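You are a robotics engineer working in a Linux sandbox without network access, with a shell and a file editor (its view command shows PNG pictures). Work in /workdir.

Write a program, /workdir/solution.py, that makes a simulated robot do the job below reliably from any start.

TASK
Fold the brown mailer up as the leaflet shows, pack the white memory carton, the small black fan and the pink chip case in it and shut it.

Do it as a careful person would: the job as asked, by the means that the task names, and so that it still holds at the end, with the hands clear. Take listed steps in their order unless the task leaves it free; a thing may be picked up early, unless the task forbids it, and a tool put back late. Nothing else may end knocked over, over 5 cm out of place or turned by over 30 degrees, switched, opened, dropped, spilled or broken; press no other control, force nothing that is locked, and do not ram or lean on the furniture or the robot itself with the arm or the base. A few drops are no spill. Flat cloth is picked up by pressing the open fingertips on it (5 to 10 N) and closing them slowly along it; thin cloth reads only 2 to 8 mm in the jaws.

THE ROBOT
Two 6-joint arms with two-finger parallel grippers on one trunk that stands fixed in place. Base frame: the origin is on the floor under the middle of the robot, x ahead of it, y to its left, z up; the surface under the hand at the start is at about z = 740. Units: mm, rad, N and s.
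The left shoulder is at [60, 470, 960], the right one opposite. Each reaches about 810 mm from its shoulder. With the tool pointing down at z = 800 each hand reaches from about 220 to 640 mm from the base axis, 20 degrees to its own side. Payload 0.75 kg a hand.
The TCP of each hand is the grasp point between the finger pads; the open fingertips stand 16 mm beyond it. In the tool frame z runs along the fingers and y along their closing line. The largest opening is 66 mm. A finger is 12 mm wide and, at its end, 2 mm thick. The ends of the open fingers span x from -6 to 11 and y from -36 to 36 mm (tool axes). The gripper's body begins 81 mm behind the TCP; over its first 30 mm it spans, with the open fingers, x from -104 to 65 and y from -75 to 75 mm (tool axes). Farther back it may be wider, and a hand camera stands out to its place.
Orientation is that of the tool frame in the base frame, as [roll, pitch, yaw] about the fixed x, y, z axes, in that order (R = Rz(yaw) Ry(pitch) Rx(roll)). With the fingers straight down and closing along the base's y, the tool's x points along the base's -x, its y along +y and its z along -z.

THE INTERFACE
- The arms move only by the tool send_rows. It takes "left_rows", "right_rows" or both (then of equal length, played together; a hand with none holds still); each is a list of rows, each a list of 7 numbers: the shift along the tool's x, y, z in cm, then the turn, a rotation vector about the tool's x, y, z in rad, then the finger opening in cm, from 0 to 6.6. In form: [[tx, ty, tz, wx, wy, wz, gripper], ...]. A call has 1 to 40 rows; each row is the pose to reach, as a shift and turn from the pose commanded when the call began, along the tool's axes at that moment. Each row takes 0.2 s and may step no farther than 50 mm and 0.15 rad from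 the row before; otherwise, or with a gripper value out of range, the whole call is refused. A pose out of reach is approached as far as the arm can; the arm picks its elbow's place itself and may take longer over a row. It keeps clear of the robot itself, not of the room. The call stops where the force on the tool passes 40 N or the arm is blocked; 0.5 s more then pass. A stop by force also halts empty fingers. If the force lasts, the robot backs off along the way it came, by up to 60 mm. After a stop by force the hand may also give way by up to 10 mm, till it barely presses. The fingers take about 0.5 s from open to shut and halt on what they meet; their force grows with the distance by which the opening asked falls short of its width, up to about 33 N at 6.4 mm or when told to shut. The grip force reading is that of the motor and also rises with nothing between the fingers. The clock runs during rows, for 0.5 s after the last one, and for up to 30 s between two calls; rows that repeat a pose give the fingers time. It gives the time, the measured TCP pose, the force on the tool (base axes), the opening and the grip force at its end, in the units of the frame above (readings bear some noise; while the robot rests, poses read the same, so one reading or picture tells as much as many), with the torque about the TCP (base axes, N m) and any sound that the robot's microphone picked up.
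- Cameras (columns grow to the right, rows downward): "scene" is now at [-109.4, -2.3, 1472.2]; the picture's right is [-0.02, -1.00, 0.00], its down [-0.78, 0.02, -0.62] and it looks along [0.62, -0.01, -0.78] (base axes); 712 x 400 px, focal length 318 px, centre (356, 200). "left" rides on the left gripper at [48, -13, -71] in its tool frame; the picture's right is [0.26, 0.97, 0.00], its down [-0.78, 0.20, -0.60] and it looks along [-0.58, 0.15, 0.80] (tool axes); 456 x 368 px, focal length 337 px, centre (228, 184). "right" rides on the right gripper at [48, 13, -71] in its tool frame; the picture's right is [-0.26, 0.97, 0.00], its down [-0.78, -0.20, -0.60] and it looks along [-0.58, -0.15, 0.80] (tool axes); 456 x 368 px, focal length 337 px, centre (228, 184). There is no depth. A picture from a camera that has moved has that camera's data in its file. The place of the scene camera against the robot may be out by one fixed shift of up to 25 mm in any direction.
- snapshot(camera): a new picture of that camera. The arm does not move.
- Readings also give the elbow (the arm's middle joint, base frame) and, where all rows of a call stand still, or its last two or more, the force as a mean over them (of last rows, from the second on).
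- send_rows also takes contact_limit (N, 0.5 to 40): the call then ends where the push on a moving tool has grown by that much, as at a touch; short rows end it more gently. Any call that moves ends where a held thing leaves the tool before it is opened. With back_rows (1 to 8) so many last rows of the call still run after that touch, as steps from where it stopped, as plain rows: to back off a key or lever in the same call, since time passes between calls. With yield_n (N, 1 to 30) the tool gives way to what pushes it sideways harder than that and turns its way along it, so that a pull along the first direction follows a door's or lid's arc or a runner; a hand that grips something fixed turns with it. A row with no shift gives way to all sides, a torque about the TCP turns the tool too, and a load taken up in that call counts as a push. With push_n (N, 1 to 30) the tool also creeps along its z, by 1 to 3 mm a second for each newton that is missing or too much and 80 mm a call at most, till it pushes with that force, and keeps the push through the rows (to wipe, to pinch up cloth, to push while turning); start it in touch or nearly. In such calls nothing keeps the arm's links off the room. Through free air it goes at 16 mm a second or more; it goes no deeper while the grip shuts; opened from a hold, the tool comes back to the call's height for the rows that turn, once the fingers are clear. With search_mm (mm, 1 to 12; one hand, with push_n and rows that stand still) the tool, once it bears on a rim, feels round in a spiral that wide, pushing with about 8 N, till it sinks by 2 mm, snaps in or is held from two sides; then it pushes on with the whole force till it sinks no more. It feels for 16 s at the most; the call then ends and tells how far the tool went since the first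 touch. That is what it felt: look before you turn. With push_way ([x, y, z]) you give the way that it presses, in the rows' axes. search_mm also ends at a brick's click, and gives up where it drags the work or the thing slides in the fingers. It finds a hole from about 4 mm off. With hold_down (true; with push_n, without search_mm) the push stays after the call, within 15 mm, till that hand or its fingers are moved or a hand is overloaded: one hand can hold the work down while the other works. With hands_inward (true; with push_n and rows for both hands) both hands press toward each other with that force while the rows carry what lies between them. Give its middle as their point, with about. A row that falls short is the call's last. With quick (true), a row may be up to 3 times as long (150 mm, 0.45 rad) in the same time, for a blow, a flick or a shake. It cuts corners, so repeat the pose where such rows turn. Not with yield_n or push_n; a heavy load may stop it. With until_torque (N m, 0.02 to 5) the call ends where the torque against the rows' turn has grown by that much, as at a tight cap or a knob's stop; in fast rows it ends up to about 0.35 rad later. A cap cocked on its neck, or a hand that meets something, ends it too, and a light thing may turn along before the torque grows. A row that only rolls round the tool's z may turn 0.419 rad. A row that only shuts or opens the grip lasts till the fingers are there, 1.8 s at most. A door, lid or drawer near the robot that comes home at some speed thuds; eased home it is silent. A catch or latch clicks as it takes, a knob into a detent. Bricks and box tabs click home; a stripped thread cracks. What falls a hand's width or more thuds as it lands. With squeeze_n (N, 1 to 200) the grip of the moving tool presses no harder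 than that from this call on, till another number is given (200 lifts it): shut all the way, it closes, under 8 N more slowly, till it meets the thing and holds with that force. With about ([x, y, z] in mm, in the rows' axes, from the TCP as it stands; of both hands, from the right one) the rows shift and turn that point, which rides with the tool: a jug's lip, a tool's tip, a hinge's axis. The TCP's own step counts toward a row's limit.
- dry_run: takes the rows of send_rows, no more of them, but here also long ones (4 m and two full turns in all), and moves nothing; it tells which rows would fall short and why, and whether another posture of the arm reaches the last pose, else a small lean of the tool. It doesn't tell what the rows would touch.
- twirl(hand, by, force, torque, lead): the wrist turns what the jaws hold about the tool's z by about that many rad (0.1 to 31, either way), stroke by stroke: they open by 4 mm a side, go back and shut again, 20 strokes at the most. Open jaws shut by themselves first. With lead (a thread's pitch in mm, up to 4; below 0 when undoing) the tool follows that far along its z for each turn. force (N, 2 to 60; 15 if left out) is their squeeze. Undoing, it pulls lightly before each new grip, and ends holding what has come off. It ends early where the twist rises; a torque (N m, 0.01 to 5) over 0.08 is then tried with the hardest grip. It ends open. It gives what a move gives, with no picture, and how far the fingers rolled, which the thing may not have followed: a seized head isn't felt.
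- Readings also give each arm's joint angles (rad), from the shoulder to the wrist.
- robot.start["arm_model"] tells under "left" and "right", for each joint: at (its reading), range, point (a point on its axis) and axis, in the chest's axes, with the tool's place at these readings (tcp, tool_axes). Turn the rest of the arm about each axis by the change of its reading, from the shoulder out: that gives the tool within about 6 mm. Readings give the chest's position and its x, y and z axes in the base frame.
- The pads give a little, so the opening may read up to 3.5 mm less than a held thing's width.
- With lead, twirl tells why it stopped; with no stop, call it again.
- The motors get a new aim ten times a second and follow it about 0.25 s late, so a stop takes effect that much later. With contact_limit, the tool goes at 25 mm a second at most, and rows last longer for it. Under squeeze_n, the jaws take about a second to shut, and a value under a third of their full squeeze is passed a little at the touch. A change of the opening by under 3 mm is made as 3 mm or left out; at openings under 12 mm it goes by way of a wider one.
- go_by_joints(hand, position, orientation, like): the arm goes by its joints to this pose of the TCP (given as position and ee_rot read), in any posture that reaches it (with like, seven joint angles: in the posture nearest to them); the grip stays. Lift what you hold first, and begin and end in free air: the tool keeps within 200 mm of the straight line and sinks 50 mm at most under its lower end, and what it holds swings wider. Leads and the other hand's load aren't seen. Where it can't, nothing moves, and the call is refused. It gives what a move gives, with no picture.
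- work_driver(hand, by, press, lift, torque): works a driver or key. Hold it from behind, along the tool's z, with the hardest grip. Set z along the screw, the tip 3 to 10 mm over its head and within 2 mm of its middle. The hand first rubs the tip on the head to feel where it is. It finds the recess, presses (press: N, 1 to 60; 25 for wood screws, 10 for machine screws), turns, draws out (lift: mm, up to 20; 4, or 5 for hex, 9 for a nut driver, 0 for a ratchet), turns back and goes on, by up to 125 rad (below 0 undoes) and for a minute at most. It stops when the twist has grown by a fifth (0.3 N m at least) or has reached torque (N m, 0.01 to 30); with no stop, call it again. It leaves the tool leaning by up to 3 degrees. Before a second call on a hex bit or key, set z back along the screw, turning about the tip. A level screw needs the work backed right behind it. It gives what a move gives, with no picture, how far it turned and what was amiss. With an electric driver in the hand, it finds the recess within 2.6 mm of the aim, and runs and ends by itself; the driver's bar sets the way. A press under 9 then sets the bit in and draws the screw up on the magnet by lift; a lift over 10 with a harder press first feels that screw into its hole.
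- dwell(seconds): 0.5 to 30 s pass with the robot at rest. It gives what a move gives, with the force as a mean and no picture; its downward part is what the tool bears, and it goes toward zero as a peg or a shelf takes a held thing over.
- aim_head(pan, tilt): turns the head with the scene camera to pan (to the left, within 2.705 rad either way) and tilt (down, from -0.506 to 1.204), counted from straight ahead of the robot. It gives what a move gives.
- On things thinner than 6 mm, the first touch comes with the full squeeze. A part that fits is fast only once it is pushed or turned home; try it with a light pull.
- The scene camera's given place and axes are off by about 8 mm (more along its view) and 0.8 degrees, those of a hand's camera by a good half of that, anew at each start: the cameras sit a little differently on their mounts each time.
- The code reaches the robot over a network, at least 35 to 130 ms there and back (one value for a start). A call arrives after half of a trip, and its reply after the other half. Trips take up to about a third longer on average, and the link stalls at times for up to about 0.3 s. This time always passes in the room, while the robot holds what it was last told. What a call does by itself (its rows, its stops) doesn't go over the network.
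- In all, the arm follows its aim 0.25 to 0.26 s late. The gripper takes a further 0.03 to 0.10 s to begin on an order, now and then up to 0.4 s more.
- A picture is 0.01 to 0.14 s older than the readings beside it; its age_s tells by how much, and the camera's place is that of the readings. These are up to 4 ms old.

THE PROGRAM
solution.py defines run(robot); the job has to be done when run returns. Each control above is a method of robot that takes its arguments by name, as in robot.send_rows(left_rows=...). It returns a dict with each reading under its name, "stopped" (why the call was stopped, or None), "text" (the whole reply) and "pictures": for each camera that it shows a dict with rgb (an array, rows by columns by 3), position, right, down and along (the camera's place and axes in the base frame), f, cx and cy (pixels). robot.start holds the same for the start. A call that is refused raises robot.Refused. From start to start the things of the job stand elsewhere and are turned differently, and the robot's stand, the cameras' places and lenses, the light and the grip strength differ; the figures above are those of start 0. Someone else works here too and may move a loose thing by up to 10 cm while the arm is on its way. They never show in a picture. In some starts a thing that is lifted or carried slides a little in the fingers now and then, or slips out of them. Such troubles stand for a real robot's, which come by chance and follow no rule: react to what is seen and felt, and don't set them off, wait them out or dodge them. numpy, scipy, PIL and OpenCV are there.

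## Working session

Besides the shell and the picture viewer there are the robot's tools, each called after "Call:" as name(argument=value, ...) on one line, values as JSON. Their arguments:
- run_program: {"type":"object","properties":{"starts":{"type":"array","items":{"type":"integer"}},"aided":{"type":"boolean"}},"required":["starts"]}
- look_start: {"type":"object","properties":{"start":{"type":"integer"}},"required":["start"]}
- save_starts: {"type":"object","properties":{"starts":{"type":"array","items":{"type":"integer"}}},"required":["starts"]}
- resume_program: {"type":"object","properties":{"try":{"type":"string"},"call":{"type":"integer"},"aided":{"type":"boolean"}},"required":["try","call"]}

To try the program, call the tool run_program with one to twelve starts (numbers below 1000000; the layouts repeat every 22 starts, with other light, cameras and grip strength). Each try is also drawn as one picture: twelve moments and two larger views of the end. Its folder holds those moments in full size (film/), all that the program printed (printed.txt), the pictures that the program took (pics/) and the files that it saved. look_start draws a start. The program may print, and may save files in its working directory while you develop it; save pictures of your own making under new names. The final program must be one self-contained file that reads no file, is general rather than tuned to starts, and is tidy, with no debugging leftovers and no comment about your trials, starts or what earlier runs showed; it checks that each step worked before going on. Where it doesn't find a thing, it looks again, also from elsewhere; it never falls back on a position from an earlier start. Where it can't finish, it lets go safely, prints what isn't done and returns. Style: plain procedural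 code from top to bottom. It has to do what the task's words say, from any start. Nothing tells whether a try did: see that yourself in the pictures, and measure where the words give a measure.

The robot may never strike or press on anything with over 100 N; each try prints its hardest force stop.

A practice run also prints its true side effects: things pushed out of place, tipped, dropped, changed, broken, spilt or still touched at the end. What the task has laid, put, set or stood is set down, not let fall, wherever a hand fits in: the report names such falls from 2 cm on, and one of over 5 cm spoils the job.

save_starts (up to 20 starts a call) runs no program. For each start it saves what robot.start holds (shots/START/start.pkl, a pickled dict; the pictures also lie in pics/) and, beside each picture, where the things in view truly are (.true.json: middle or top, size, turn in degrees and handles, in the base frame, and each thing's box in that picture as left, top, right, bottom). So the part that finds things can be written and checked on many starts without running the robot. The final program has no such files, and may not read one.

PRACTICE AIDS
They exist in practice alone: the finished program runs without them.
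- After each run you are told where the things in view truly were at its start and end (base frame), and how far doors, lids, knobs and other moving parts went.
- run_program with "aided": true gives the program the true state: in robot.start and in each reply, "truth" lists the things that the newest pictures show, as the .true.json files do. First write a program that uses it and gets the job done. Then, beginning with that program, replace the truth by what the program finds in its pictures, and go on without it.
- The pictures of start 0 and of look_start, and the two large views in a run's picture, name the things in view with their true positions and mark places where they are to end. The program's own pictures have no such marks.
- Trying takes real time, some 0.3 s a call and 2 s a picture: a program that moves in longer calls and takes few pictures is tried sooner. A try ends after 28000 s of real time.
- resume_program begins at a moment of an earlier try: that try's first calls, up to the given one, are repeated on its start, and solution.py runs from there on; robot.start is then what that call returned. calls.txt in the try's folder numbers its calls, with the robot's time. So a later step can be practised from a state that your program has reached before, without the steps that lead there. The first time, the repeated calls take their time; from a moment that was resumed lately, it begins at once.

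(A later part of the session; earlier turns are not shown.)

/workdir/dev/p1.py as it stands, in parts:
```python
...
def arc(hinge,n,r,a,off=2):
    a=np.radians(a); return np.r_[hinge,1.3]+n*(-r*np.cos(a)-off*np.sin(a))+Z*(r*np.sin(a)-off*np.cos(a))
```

Call:
resume_program(try="025_start6", call=30, aided=true)

```text
start 6: the program ran to its end; ended at 211 s after 35 calls; force stops 0; side effects: mailer is still touched; picture: runs/026_start6/film.png
truly, at the start (base frame, mm): brown mailer middle [341.0, 49.0, 741.0], turned -77.0 degrees; white memory carton middle [401.0, -261.0, 756.0], turned -85.0 degrees; brown mailer inside top [345.0, 50.0, 743.0], turned -77.0 degrees; small black fan middle [316.0, -269.0, 756.0], turned -81.0 degrees; pink chip case middle [482.0, -254.0, 756.0], turned -90.0 degrees; brown mailer front wall middle [253.0, 29.0, 741.0], turned to 0.0 degrees (shut 90.0, open 0.0); brown mailer left front ear middle [227.0, 148.0, 741.0], turned to -0.0 degrees (shut 90.0, open 0.0); brown mailer left outer wall middle [312.0, 176.0, 741.0], turned to -0.0 degrees (shut 90.0, open 0.0); brown mailer right front ear middle [280.0, -89.0, 741.0], turned to -0.0 degrees (shut 90.0, open 0.0); order board middle [401.0, -261.0, 744.0], turned -85.0 degrees; brown mailer back wall middle [429.0, 69.0, 741.0], turned to -0.0 degrees (shut 90.0, open 0.0); brown mailer right outer wall middle [369.0, -78.0, 741.0], turned to -0.0 degrees (shut 90.0, open 0.0); brown mailer left wall top middle [305.0, 210.0, 741.0], turned to 0.0 degrees (shut 90.0, open 0.0); brown mailer left back ear middle [401.0, 187.0, 741.0], turned to 0.0 degrees (shut 90.0, open 0.0); brown mailer right wall top middle [377.0, -112.0, 741.0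], turned to 0.0 degrees (shut 90.0, open 0.0); brown mailer left inner wall middle [297.0, 243.0, 741.0], turned to 0.0 degrees (shut 90.0, open 0.0)
truly, at the end (base frame, mm): brown mailer middle [414.0, 68.0, 741.0], turned -88.0 degrees; white memory carton middle [401.0, -261.0, 756.0], turned -85.0 degrees; brown mailer inside top [418.0, 68.0, 743.0], turned -88.0 degrees; small black fan middle [316.0, -269.0, 756.0], turned -81.0 degrees; pink chip case middle [482.0, -254.0, 756.0], turned -90.0 degrees; brown mailer back wall middle [505.0, 71.0, 741.0], turned to 0.0 degrees (shut 90.0, open 0.0); brown mailer front wall middle [354.0, 67.0, 773.0], turned to 87.5 degrees (shut 90.0, open 0.0); brown mailer left front ear middle [343.0, 186.0, 771.0], turned to -17.3 degrees (shut 90.0, open 0.0); brown mailer right back ear middle [507.0, -50.0, 742.0], turned to 0.0 degrees (shut 90.0, open 0.0); brown mailer right outer wall middle [418.0, -62.0, 742.0], turned to 0.1 degrees (shut 90.0, open 0.0); brown mailer left outer wall middle [411.0, 198.0, 742.0], turned to 0.0 degrees (shut 90.0, open 0.0); brown mailer right wall top middle [419.0, -97.0, 742.0], turned to -0.0 degrees (shut 90.0, open 0.0); brown mailer lid middle [594.0, 73.0, 742.0], turned to -0.0 degrees (shut 90.0, open 0.0); brown mailer right front ear middle [350.0, -54.0, 771.0], turned to -17.3 degrees (shut 90.0, open 0.0); brown mailer left wall top middle [410.0, 233.0, 742.0], turned to -0.0 degrees (shut 90.0, open 0.0); brown mailer right inner wall middle [420.0, -131.0, 742.0], turned to -0.0 degrees (shut 90.0, open 0.0)
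truly, parts that move: brown mailer front wall turns from 90 (shut) to 0 (open) degrees: 0 at the start, 0 to 148.8 on the way, 87.5 at the end; brown mailer left front ear turns from 90 (shut) to 0 (open) degrees: -0 at the start, -32.4 to -0 on the way, -17.3 at the end; brown mailer left outer wall turns from 90 (shut) to 0 (open) degrees: -0 at the start, -0 to 0.1 on the way, 0 at the end; brown mailer right front ear turns from 90 (shut) to 0 (open) degrees: -0 at the start, -32.4 to 0.3 on the way, -17.3 at the end; brown mailer back wall turns from 90 (shut) to 0 (open) degrees: -0 at the start, -0 to -0 on the way, 0 at the end; brown mailer right outer wall turns from 90 (shut) to 0 (open) degrees: -0 at the start, -0 to 0.1 on the way, 0.1 at the end; brown mailer left wall top turns from 90 (shut) to 0 (open) degrees: 0 at the start, 0 to 0 on the way, -0 at the end; brown mailer left back ear turns from 90 (shut) to 0 (open) degrees: 0 at the start, 0 to 0 on the way, 0 at the end
```

```bash
cd /workdir; W=170 ./o
```

```text
/workdir/runs/026_start6
34 100 l [-58.7  52.6  50.4] g 65.9 1.6 F [-9.  7.  6.] {fwa: 89} [ 2. -0.  1.] 0 0
35 back l [-120.3   56.2   31.5] g 65.5 0.1 F [ 5. -7. -4.] {fwa: 44} [ 2. -0.  1.] 0 0
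36 dwelt l [-120.4   55.8   33.2] g 65.5 0.0 F [ 2. -3. -4.] {fwa: 44} [ 2. -0.  1.] 0 0
39 100 l [-57.   52.7  51.6] g 65.9 1.2 F [-9.  8.  4.] {fwa: 94} [0. 0. 1.] 0 0
40 dwelt l [-55.1  52.8  51.3] g 65.9 1.0 F [-5.  3.  5.] {fwa: 97} [0. 0. 1.] 0 0
41 back l [-118.9   55.6   32.1] g 65.5 0.0 F [ 5. -7. -5.] {fwa: 56} [0. 0. 1.] 0 0
42 dwelt l [-119.5   55.2   33.5] g 65.5 0.2 F [ 4. -4. -3.] {fwa: 56} [0. 0. 1.] 0 0
45 125 l [-22.1  53.1  55.4] g 64.4 0.0 F [ 0.  5. 12.] {fwa: 125} [0. 0. 1.] 0 0
46 back l [-110.2   54.9   44.2] g 65.5 0.1 F [ 6. -8. -3.] {fwa: 50} [0. 0. 1.] 0 0
47 dwelt l [-110.4   54.9   45.5] g 65.5 0.1 F [ 3. -5. -3.] {fwa: 50} [0. 0. 1.] 0 0
49 140 l [-12.8  52.3  46.8] g 64.8 0.1 F [-0.  5. 12.] {fwa: 137, lfe: -4.7, rfe: -4.7} [-1.  0.  1.] 0 0
50 back l [-103.3   55.    49.6] g 65.5 0.1 F [ 5. -9. -3.] {fwa: 56, lfe: -0.8, rfe: -0.8} [-1.  0.  1.] 0 0
51 dwelt l [-103.6   55.1   51. ] g 65.5 0.1 F [ 3. -4. -2.] {fwa: 56, lfe: -0.8, rfe: -0.8} [-1.  0.  1.] 0 0
53 150 l [-7.7 52.6 42.2] g 64.8 0.1 F [-1.  6. 15.] {fwa: 143, lfe: -16, rfe: -16} [0. 0. 1.] 0 0
54 back l [-97.3  54.1  52.7] g 65.5 0.0 F [ 6. -7. -3.] {fwa: 61, lfe: -5, rfe: -5} [0. 0. 1.] 0 0
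55 dwelt l [-97.9  54.   54. ] g 65.5 0.1 F [ 2. -4. -2.] {fwa: 61, lfe: -5, rfe: -5} [0. 0. 1.] 0 0
57 150 l [-19.8  52.7  32.8] g 65.9 1.5 F [-8.  7. 11.] {fwa: 143, lfe: -18, rfe: -18} [0. 0. 1.] 0 0
58 dwelt l [-18.6  52.7  31.4] g 65.9 1.8 F [-7.  5.  9.] {fwa: 145, lfe: -24, rfe: -24} [0. 0. 1.] 0 0
59 back l [-98.2  55.6  51.5] g 65.5 0.0 F [ 5. -7. -4.] {fwa: 86, lfe: -10, rfe: -10} [0. 0. 1.] 0 0
60 dwelt l [-98.8  55.3  53.2] g 65.5 0.0 F [ 2. -5. -3.] {fwa: 86, lfe: -10, rfe: -10} [0. 0. 1.] 0 0
62 160 l [-17.2  53.   28.5] g 65.9 1.5 F [-14.  12.  17.] {fwa: 149, lfe: -32, rfe: -32} [0. 0. 1.] 0 0
63 back l [-92.1  55.4  49.2] g 65.5 0.0 F [ 6. -8. -3.] {fwa: 88, lfe: -17, rfe: -17} [0. 0. 1.] 0 0
64 dwelt l [-92.6  55.5  50.6] g 65.5 0.2 F [ 3. -4. -2.] {fwa: 88, lfe: -17, rfe: -17} [0. 0. 1.] 0 0
```

```bash
cd /workdir
cat > tmp/top.py <<'E'
import pickle,numpy as np,cv2
ims=[]
for s in range(20):
    p=pickle.load(open(f'shots/{s}/start.pkl','rb'))['pictures']['scene']
    ys,xs=np.meshgrid(np.arange(750,-450,-4.),np.arange(950,50,-4.)); P=np.stack([xs,ys,xs*0+740],-1)-p['position']
    q=P@np.c_[p['right'],p['down'],p['along']]; uv=(q[...,:2]/q[...,2:]*p['f']+[p['cx'],p['cy']]).astype(np.float32)
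    im=cv2.remap(p['rgb'][...,::-1].copy(),uv[...,0],uv[...,1],1)
    for x in (200,400,600,800): cv2.line(im,(0,(950-x)//4),(300,(950-x)//4),(0,255,255),1)
    for y in (0,200,400,600): cv2.line(im,((750-y)//4,0),((750-y)//4,225),(0,255,255) if y else (0,0,255),1)
    cv2.putText(im,str(s),(4,214),0,.6,(0,255,0),2); ims.append(im)
cv2.imwrite('tmp/b.png',np.vstack([np.hstack(ims[i:i+5]) for i in range(0,20,5)]))
E
python3 tmp/top.py
```

```text
(no output)
```

View /workdir/tmp/b.png

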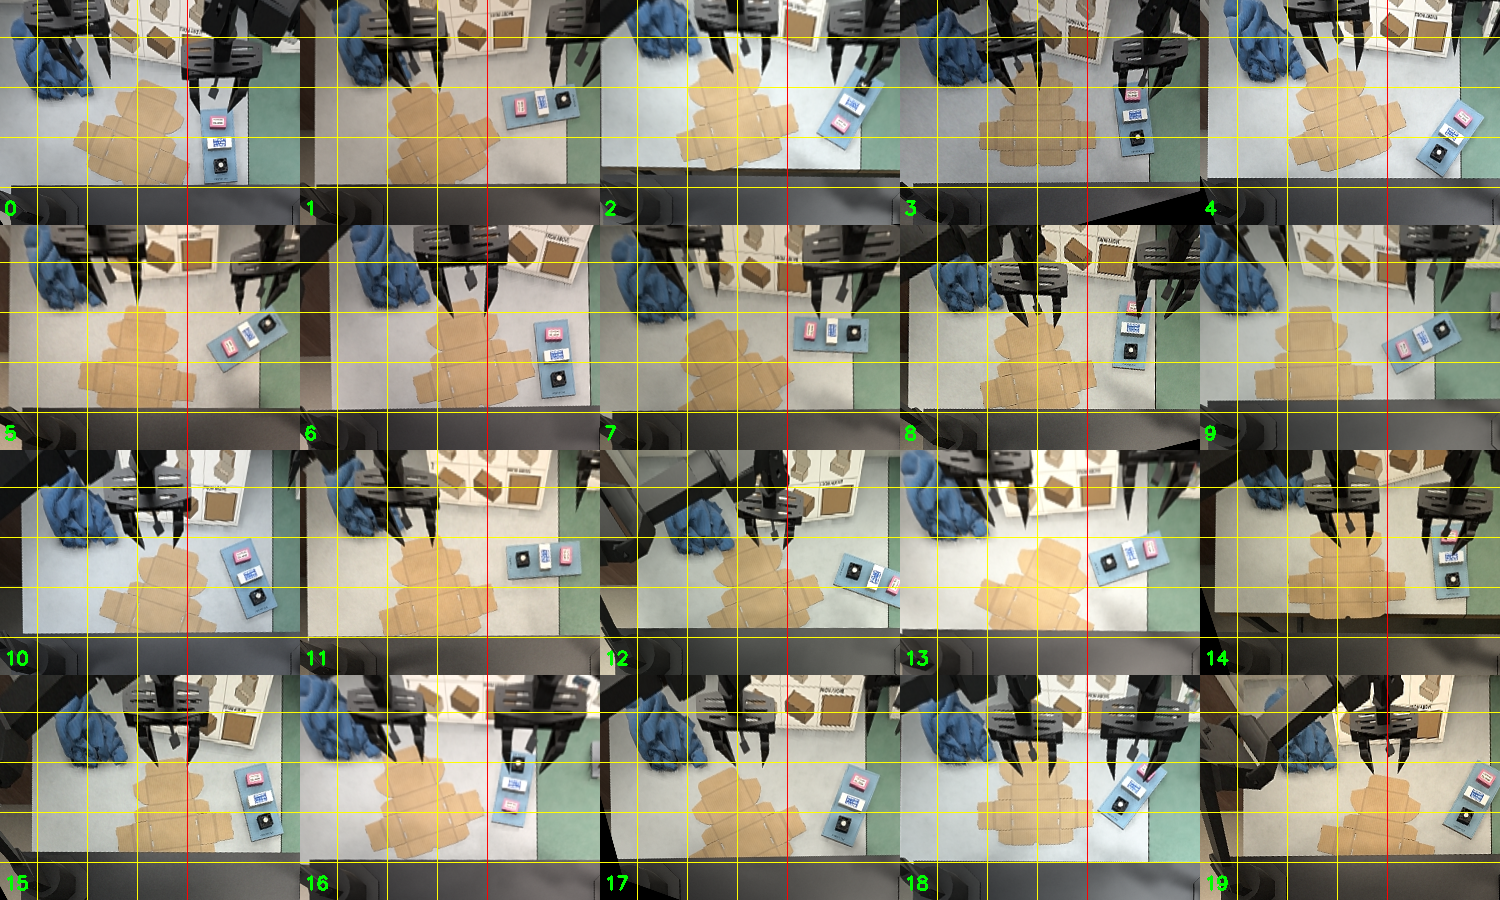

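```bash
cd /workdir && ls && ls dev src && wc -l src/*.py dev/*.py
```

```text
dev
o
pics
runs
shots
solution.py
src
start0
tmp
dev:
dbg.py
e1.py
e2.py
e3.py
e4.py
e5.py
e6.py
e7.py
e8.py
e9.py
fitout.py
ident.py
ident2.py
lib0.py
lib1.py
mk.py
mont.py
p1.py
rect.py
vis0.py

src:
a_core.py
  249 src/a_core.py
   40 dev/dbg.py
   17 dev/e1.py
   22 dev/e2.py
   30 dev/e3.py
   15 dev/e4.py
   31 dev/e5.py
   11 dev/e6.py
   14 dev/e7.py
   12 dev/e8.py
   15 dev/e9.py
   64 dev/fitout.py
   17 dev/ident.py
   29 dev/ident2.py
   99 dev/lib0.py
   79 dev/lib1.py
    8 dev/mk.py
   18 dev/mont.py
   35 dev/p1.py
   19 dev/rect.py
   43 dev/vis0.py
  867 total
```

```bash
cd /workdir && cat src/a_core.py
```

```text
"""Fold the brown mailer, pack the carton, the fan and the chip case in it, and shut it."""
import cv2
import numpy as np
from scipy.ndimage import map_coordinates
from scipy.optimize import least_squares
from scipy.spatial.transform import Rotation

HANDS = ('left', 'right')
TABLE = 740.
X, Y, Z = np.eye(3)
DOWN = np.diag([-1., 1, -1])
TIP = np.array([3., 0, 16])
JOINTS = [0, 1, 3, 4, 5, 6]
STIFFNESS = np.array([125., 260, 230, 42, 60, 17])

ARM = {}
NOW = {}


class GiveUp(Exception):
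    """A step cannot be done."""


# ---------------------------------------------------------------- poses

def unit(v):
    return np.asarray(v, float) / np.linalg.norm(v)


def spin(vector):
    return cv2.Rodrigues(np.asarray(vector, float))[0]


def turn(axis, degrees):
    return spin(unit(axis) * np.radians(degrees))


def turn_vector(R):
    return Rotation.from_matrix(R).as_rotvec()


def pose(R, p):
    M = np.eye(4)
    M[:3, :3], M[:3, 3] = R, p
    return M


def inverse(M):
    return pose(M[:3, :3].T, -M[:3, :3].T @ M[:3, 3])


def apply(M, points):
    return np.asarray(points, float) @ M[:3, :3].T + M[:3, 3]


def squared_up(R):
    U, _, V = np.linalg.svd(R)
    return U @ V


def heading(M):
    return np.degrees(np.arctan2(M[1, 0], M[0, 0]))


def wrapped(degrees):
    return (degrees + 180) % 360 - 180


def lean(azimuth, tilt, yaw):
    """Fingers down and closing along the y axis turned by yaw, then tilted to point toward the azimuth."""
    return turn(turn(Z, azimuth)[:, 1], -tilt) @ turn(Z, yaw) @ DOWN


def at(R, p, point=TIP):
    """The tool pose that puts a point of the tool at p."""
    return pose(R, np.asarray(p, float) - R @ np.asarray(point, float))


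# ---------------------------------------------------------------- kinematics

def chain(hand, q):
    arm, A, points, axes = ARM[hand], np.eye(4), [], []
    for point, axis, angle in zip(arm['points'], arm['axes'], q - arm['zero']):
        points.append(A[:3, :3] @ point + A[:3, 3])
        axes.append(A[:3, :3] @ axis)
        R = spin(axis * angle)
        A = A @ pose(R, point - R @ point)
    return A @ arm['tool'], np.array(points), np.array(axes)


def forward(hand, q):
    return chain(hand, q)[0]


def jacobian(hand, q):
    M, points, axes = chain(hand, q)
    return M, np.vstack([np.cross(axes, M[:3, 3] - points).T, axes.T])


def solve(hand, goal, q, margin=.03):
    """Joint angles near q for a pose, and how far they miss it (mm)."""
    low, high = ARM[hand]['range'].T
    for _ in range(40):
        M, J = jacobian(hand, q)
        J[3:] *= 200
        error = np.r_[goal[:3, 3] - M[:3, 3], 200 * turn_vector(goal[:3, :3] @ M[:3, :3].T)]
        if np.linalg.norm(error) < .03:
            break
        step = np.linalg.solve(J.T @ J + 25 * np.eye(6), J.T @ error)
        q = np.clip(q + step * min(1, .3 / np.abs(step).max()), low + margin, high - margin)
    return q, np.linalg.norm(error)


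def joints(hand):
    return ARM[hand]['q'] + ARM[hand]['offset']


def tool(hand):
    return forward(hand, joints(hand))


def tip(hand, point=TIP):
    return apply(tool(hand), point)


# ---------------------------------------------------------------- moving

def take_readings(reply):
    NOW['reply'] = reply
    for hand in HANDS:
        arm = ARM[hand]
        arm['read'] = pose(Rotation.from_euler('xyz', reply[hand + '_ee_rot']).as_matrix(), reply[hand + '_position'])
        arm['q'] = solve(hand, arm['read'], np.array(reply[hand + '_joint angles'])[JOINTS], -.1)[0]
        arm['width'] = reply[hand + '_gripper_width']


def connect(robot, start):
    NOW.update(robot=robot)
    for hand in HANDS:
        model = start['arm_model'][hand]
        chest = np.array(start['chest position']).round(-1)
        ARM[hand] = dict(
            zero=np.array(model['at'])[JOINTS], range=np.array(model['range'])[JOINTS],
            points=np.array(model['point'])[JOINTS] + chest, axes=[unit(model['axis'][j]) for j in JOINTS],
            tool=pose(squared_up(np.array(model['tool_axes']).T), np.array(model['tcp']) + chest),
            offset=np.zeros(6), bias=np.zeros(6), way=np.zeros(6), grip=66.)
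    take_readings(start)
    for arm in ARM.values():
        arm['command'] = arm['read']


def lead(hand, q, way, push):
    """How far the command must lead the joints against their sag, their friction and a force at the fingertips."""
    sag = np.radians([0, .05 + .8 * q[1], -.1, 0, .1, 0])
    friction = np.radians([.14, .8 + .5 * q[1], .3, .2, .22, .2])
    M, J = jacobian(hand, q)
    torque = J.T @ np.r_[push, np.cross(M[:3, :3] @ TIP, push)] / 1000
    return friction * way - sag + ARM[hand]['bias'] + torque / STIFFNESS


def between(A, B, share):
    R = A[:3, :3] @ spin(turn_vector(A[:3, :3].T @ B[:3, :3]) * share)
    return at(R, apply(A, TIP) * (1 - share) + apply(B, TIP) * share)


def steps_between(A, B, step):
    far = np.linalg.norm(apply(A, TIP) - apply(B, TIP)) / step
    return int(max(far, np.linalg.norm(turn_vector(A[:3, :3].T @ B[:3, :3])) / min(.11, step / 120))) + 1


def send(commands, **options):
    """Play lists of commanded poses, 40 rows at a time; False if the robot stopped early."""
    for first in range(0, max(map(len, commands.values())), 40):
        rows = {}
        for hand, poses in commands.items():
            back = inverse(ARM[hand]['command'])
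            rows[hand + '_rows'] = [
                [*map(float, (back @ M)[:3, 3] / 10), *map(float, turn_vector((back @ M)[:3, :3])),
                 float(ARM[hand]['grip'] / 10)] for M in poses[first:first + 40]]
        reply = NOW['robot'].send_rows(**rows, **options)
        take_readings(reply)
        lost = bool(reply['stopped']) or 'short' in reply['text']
        for hand, poses in commands.items():
            ARM[hand]['command'] = ARM[hand]['read'] if lost else poses[first:first + 40][-1]
        if lost:
            return False
    return True


def in_small_steps(commands):
    """Put rows between commanded poses that lie too far apart for one row."""
    hands = list(commands)
    result = {hand: [] for hand in hands}
    last = {hand: ARM[hand]['command'] for hand in hands}
    for row in zip(*commands.values()):
        count = 1 + int(max(max(np.linalg.norm(M[:3, 3] - last[hand][:3, 3]) / 45,
                                np.linalg.norm(turn_vector(M[:3, :3] @ last[hand][:3, :3].T)) / .14)
                            for hand, M in zip(hands, row)))
        for hand, M in zip(hands, row):
            result[hand] += [between(last[hand], M, (i + 1) / count) for i in range(count)]
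            last[hand] = M
    return result


def travel(paths, step=25., push=None, rest=1, **options):
    """Lead the true tools of one or both hands through equally many poses, from where they are."""
    poses = {hand: [tool(hand)] for hand in paths}
    for goals in zip(*paths.values()):
        count = max(steps_between(poses[hand][-1], goal, step) for hand, goal in zip(paths, goals))
        for hand, goal in zip(paths, goals):
            poses[hand] += [between(poses[hand][-1], goal, (i + 1) / count) for i in range(count)]
    commands = {}
    for hand in paths:
        arm, q, commands[hand] = ARM[hand], joints(hand), []
        force = np.asarray((push or {}).get(hand, np.zeros(3)), float)
        for goal in poses[hand][1:]:
            last, (q, miss) = q, solve(hand, goal, q)
            if miss > 8:
                raise GiveUp('a place is out of reach of the %s hand' % hand)
            arm['way'] = np.clip(arm['way'] + (q - last) / np.radians(.12), -1, 1)
            commands[hand].append(forward(hand, q - arm['offset'] + lead(hand, q, arm['way'], force)))
        commands[hand] += commands[hand][-1:] * rest
        arm['aim'] = q
    return send(in_small_steps(commands), **options)


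def move(hand, path, grip=None, push=None, **options):
    if grip is not None:
        ARM[hand]['grip'] = grip
    return travel({hand: path if isinstance(path, list) else [path]},
                  push=None if push is None else {hand: push}, **options)


def place(hand, path, tolerance=1., tries=4, **options):
    """Move through free air and correct until the fingertips are at the last pose."""
    goal = path[-1] if isinstance(path, list) else path
    move(hand, path, **options)
    for _ in range(tries):
        if np.linalg.norm(tip(hand) - apply(goal, TIP)) < tolerance:
            break
        arm = ARM[hand]
        arm['bias'] = np.clip(arm['bias'] + .5 * (arm['aim'] - joints(hand)), -.015, .015)
        move(hand, goal, rest=0)
    return np.linalg.norm(tip(hand) - apply(goal, TIP))


def set_grip(hand, width, rest=1, **options):
    ARM[hand]['grip'] = width
    return send({hand: [ARM[hand]['command']] * rest}, **options)
```

```bash
cd /workdir && cat dev/dbg.py dev/p1.py dev/e9.py dev/mk.py o
```

```text
# ======== dev harness
import pickle, copy
np.set_printoptions(precision=1,suppress=True,linewidth=220)
DBG=dict(n=0,S={},log=[],truth=[],A={})
OFF6={'left':np.radians([-0.7,0.02,-0.28,3.23,-0.63,-0.36]),'right':np.radians([-0.23,-0.22,0.06,0.69,0.08,-3.04])}
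def say(*a): print(DBG['n'],*a,file=DBG['out'],flush=True)
class Spy:
    def __init__(s,r): s.r=r; s.start=r.start; s.Refused=r.Refused
    def __getattr__(s,k):
        def f(**kw):
            keep(); r=getattr(s.r,k)(**kw); DBG['n']+=1; note(r)
            if r.get('stopped') or 'short' in r['text']: say('STOP',r.get('stopped'),[l[:200] for l in r['text'].split('\n') if 'short' in l])
            return r
        return f
def note(r):
    if r.get('truth'):
        DBG['truth']=r['truth']; DBG['A']={t['name'][13:]:t['now'] for t in r['truth'] if 'now' in t and t['name'].startswith('brown')}
        for t in r['truth']:
            if t['name']=='brown mailer': DBG['B']=pose(turn(Z,t['yaw']+90),[t['centre'][0],t['centre'][1],740]); DBG['m']=t
def keep():
    DBG['S'][DBG['n']]=pickle.dumps((ARM,{k:v for k,v in NOW.items() if k not in('robot','reply')}))
def mark(name): keep(); DBG['S']['@%d'%DBG['n']]=DBG['S'][DBG['n']]; say('MARK',name)
def st(h,tag='',point=TIP):
    B=NOW.get('box',DBG.get('B')); r=NOW['reply']; m=DBG['m']
    A={''.join(w[0] if w not in('wing','wall','top') else w[:2] for w in k.split()):round(v) if abs(v)>5 else v for k,v in DBG['A'].items() if abs(v)>.6}
    say(tag,h[0],apply(inverse(B),tip(h,point)),'g',r[h+'_gripper_width'],r[h+'_grasp_force'],'F',(np.array(r[h+'_force'])@B[:3,:3]).round(0),str(A).replace("'",''),apply(inverse(B),m['centre']).round(0),round(wrapped(m['yaw']+90-heading(B))),m['tilt'],*[l for l in r['text'].split('\n') if not l.startswith(('left_','right_','t:','chest','head','left joints','right joints','stops so'))])
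def snap(c='scene'): return NOW['robot'].snapshot(camera=c)['pictures'][c]
def begin(robot):
    DBG['out']=open('out.txt','w'); note(robot.start); robot=Spy(robot)
    if STATE:
        DBG['n']=STATE[0]; a,n=pickle.loads(STATE[1]); ARM.update(a); NOW.update(n); NOW['robot']=robot; NOW['reply']=robot.start
        if 'left_position' in robot.start: take_readings(robot.start)
    else: connect(robot,robot.start)
    return robot
def run(robot):
    robot=begin(robot)
    try: main(robot)
    except GiveUp as e: say('GIVEUP',e); print('GIVEUP',e)
    finally: keep(); pickle.dump(DBG['S'],open('states.pkl','wb'))
def bx(R,p,point=TIP): return NOW['box']@at(R,p,point)
def bv(v): return NOW['box'][:3,:3]@np.asarray(v,float)
def btip(h,point=TIP): return apply(inverse(NOW['box']),tip(h,point))
def sync(): NOW['box']=DBG['B']
def press(h,R,p,F,grip,point=TIP,high=90):
    p=np.array(p,float)
    place(h,[bx(R,p+Z*high,point),bx(R,p+Z*8,point)],grip=grip,squeeze_n=200)
    move(h,bx(R,p,point),step=6,push=-Z*F); st(h,'pressed',point)
def drag(h,x,y,yaw,uv=(0,30)):
    sync(); G=pose(turn(Z,yaw),[x,y,740]); R=lean(0,0,0); p=np.r_[uv,2.6]
    press(h,R,p,15,66,high=50); goal=G@at(R,p)
    F=7*unit(goal[:3,3]-tool(h)[:3,3])-Z*15
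    move(h,goal,step=8,push=F); st(h,'dragged')
    move(h,pose(np.eye(3),Z*60)@tool(h)); sync(); st(h,'up'); say(NOW['box'][:3,3],heading(NOW['box']))
def low_finger(R,w=66): return np.array([3,-np.sign(R[2,1])*w/2,16])
def scoop(h,edge,az,yaw,L,tilt=5,sq=3,gap=2.5,step=8,top=40):
    R=lean(az,tilt,yaw); t=low_finger(R); n=turn(Z,az)[:,0]; e=np.r_[edge,0]-gap*n
    press(h,R,e-Z*.5,2,66,t)
    set_grip(h,0,squeeze_n=sq,rest=3); st(h,'closed',t)
    p=btip(h,t)
    move(h,[bx(R,p+Z*z+n*(z*.15+L-np.sqrt(L*L-z*z)),t) for z in np.arange(8,top+1,8)],step=step+1,push=bv(n*4)); st(h,'raised',t)
    return R,t
def ready(h,d,push=(0,0,0),**o):
    arm=ARM[h]; q=joints(h); dq=np.linalg.solve(jacobian(h,q)[1],np.r_[d,0,0,0])
    arm['way']=np.clip(dq/np.radians(.03),-1,1)
    return send(in_small_steps({h:[forward(h,arm['q']+lead(h,q,arm['way'],np.array(push,float)))]}),**o)
def scoop(h,edge,az,yaw,L,tilt=4,sq=5,top=40,k=1.):
    R=lean(az,tilt,yaw); t=low_finger(R); n=turn(Z,az)[:,0]; e=np.r_[edge,0]-1.5*n
    press(h,R,e,1,66,t,high=60); ready(h,Z)
    set_grip(h,0,squeeze_n=sq,rest=2); st(h,'closed',t)
    p=btip(h,t)
    move(h,[bx(R,p+Z*z+n*(min(z,10)*k+z*z/2/L),t) for z in np.arange(4,top+1,4)],push=bv(n*4)); st(h,'raised',low_finger(R,ARM[h]['width']))
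    return R
def arc(hinge,n,r,a,off=2):
    a=np.radians(a); return np.r_[hinge,1.3]+n*(-r*np.cos(a)-off*np.sin(a))+Z*(r*np.sin(a)-off*np.cos(a))
def main(robot):
    h='left'; sync()
    R=lean(-10,8,80); t=low_finger(R,66)-Z*5; v=55
    move(h,bx(R,[-135,v,50],t),grip=66,squeeze_n=200)
    def r(x): return np.interp(x,[0,60,100,150,190],[58,58,50,48,48])
    for a,dw in ((100,0),(100,15),(125,0),(140,0),(150,0),(150,10),(160,0)):
        sync(); a0=DBG['A']['front wall']
        if a0>45: t=low_finger(R,66)-Z*2
        place(h,bx(R,arc([-59,v],X,min(63,r(a0)+5),a0,1.3)-X*8,t),tolerance=2)
        path=[bx(R,arc([-59,v],X,r(x),x,1.3),t) for x in np.arange(a,a0,-5)[::-1]]
        move(h,path,step=15); st(h,a,t)
        if dw: take_readings(robot.dwell(seconds=dw)); st(h,'dwelt',t)
        move(h,[bx(R,arc([-59,v],X,r(x),x,1.3),t) for x in np.arange(a,.55*a-20,-10)]+[bx(R,arc([-59,v],X,r(a0),.55*a-20,1.3)-X*12,t)],step=20); st(h,'back',t)
        take_readings(robot.dwell(seconds=10)); st(h,'dwelt',t)
    snap()
# mk.py files... [@run:call]: build solution.py (dev), with the state at that call embedded
import sys,pickle,glob,base64,os
S=None; src=''
for a in sys.argv[1:]:
    if a[0]=='@':
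        r,n=a[1:].split(':'); L=pickle.load(open(glob.glob(f'/workdir/runs/{r}_*')[0]+'/states.pkl','rb')); S=(int(n),L.get('@'+n,L[int(n)]))
    else: src+=open((glob.glob(f'/workdir/src/{a}*.py')+glob.glob(f'/workdir/dev/{a}.py'))[0]).read()+'\n'
open('/workdir/solution.py','w').write(src+'import base64\nSTATE=pickle.loads(base64.b64decode(%r))\n'%base64.b64encode(pickle.dumps(S)))
#!/bin/bash
d=$(ls -d /workdir/runs/${1}* | tail -1); echo $d; cut -c1-${W:-260} $d/out.txt
```

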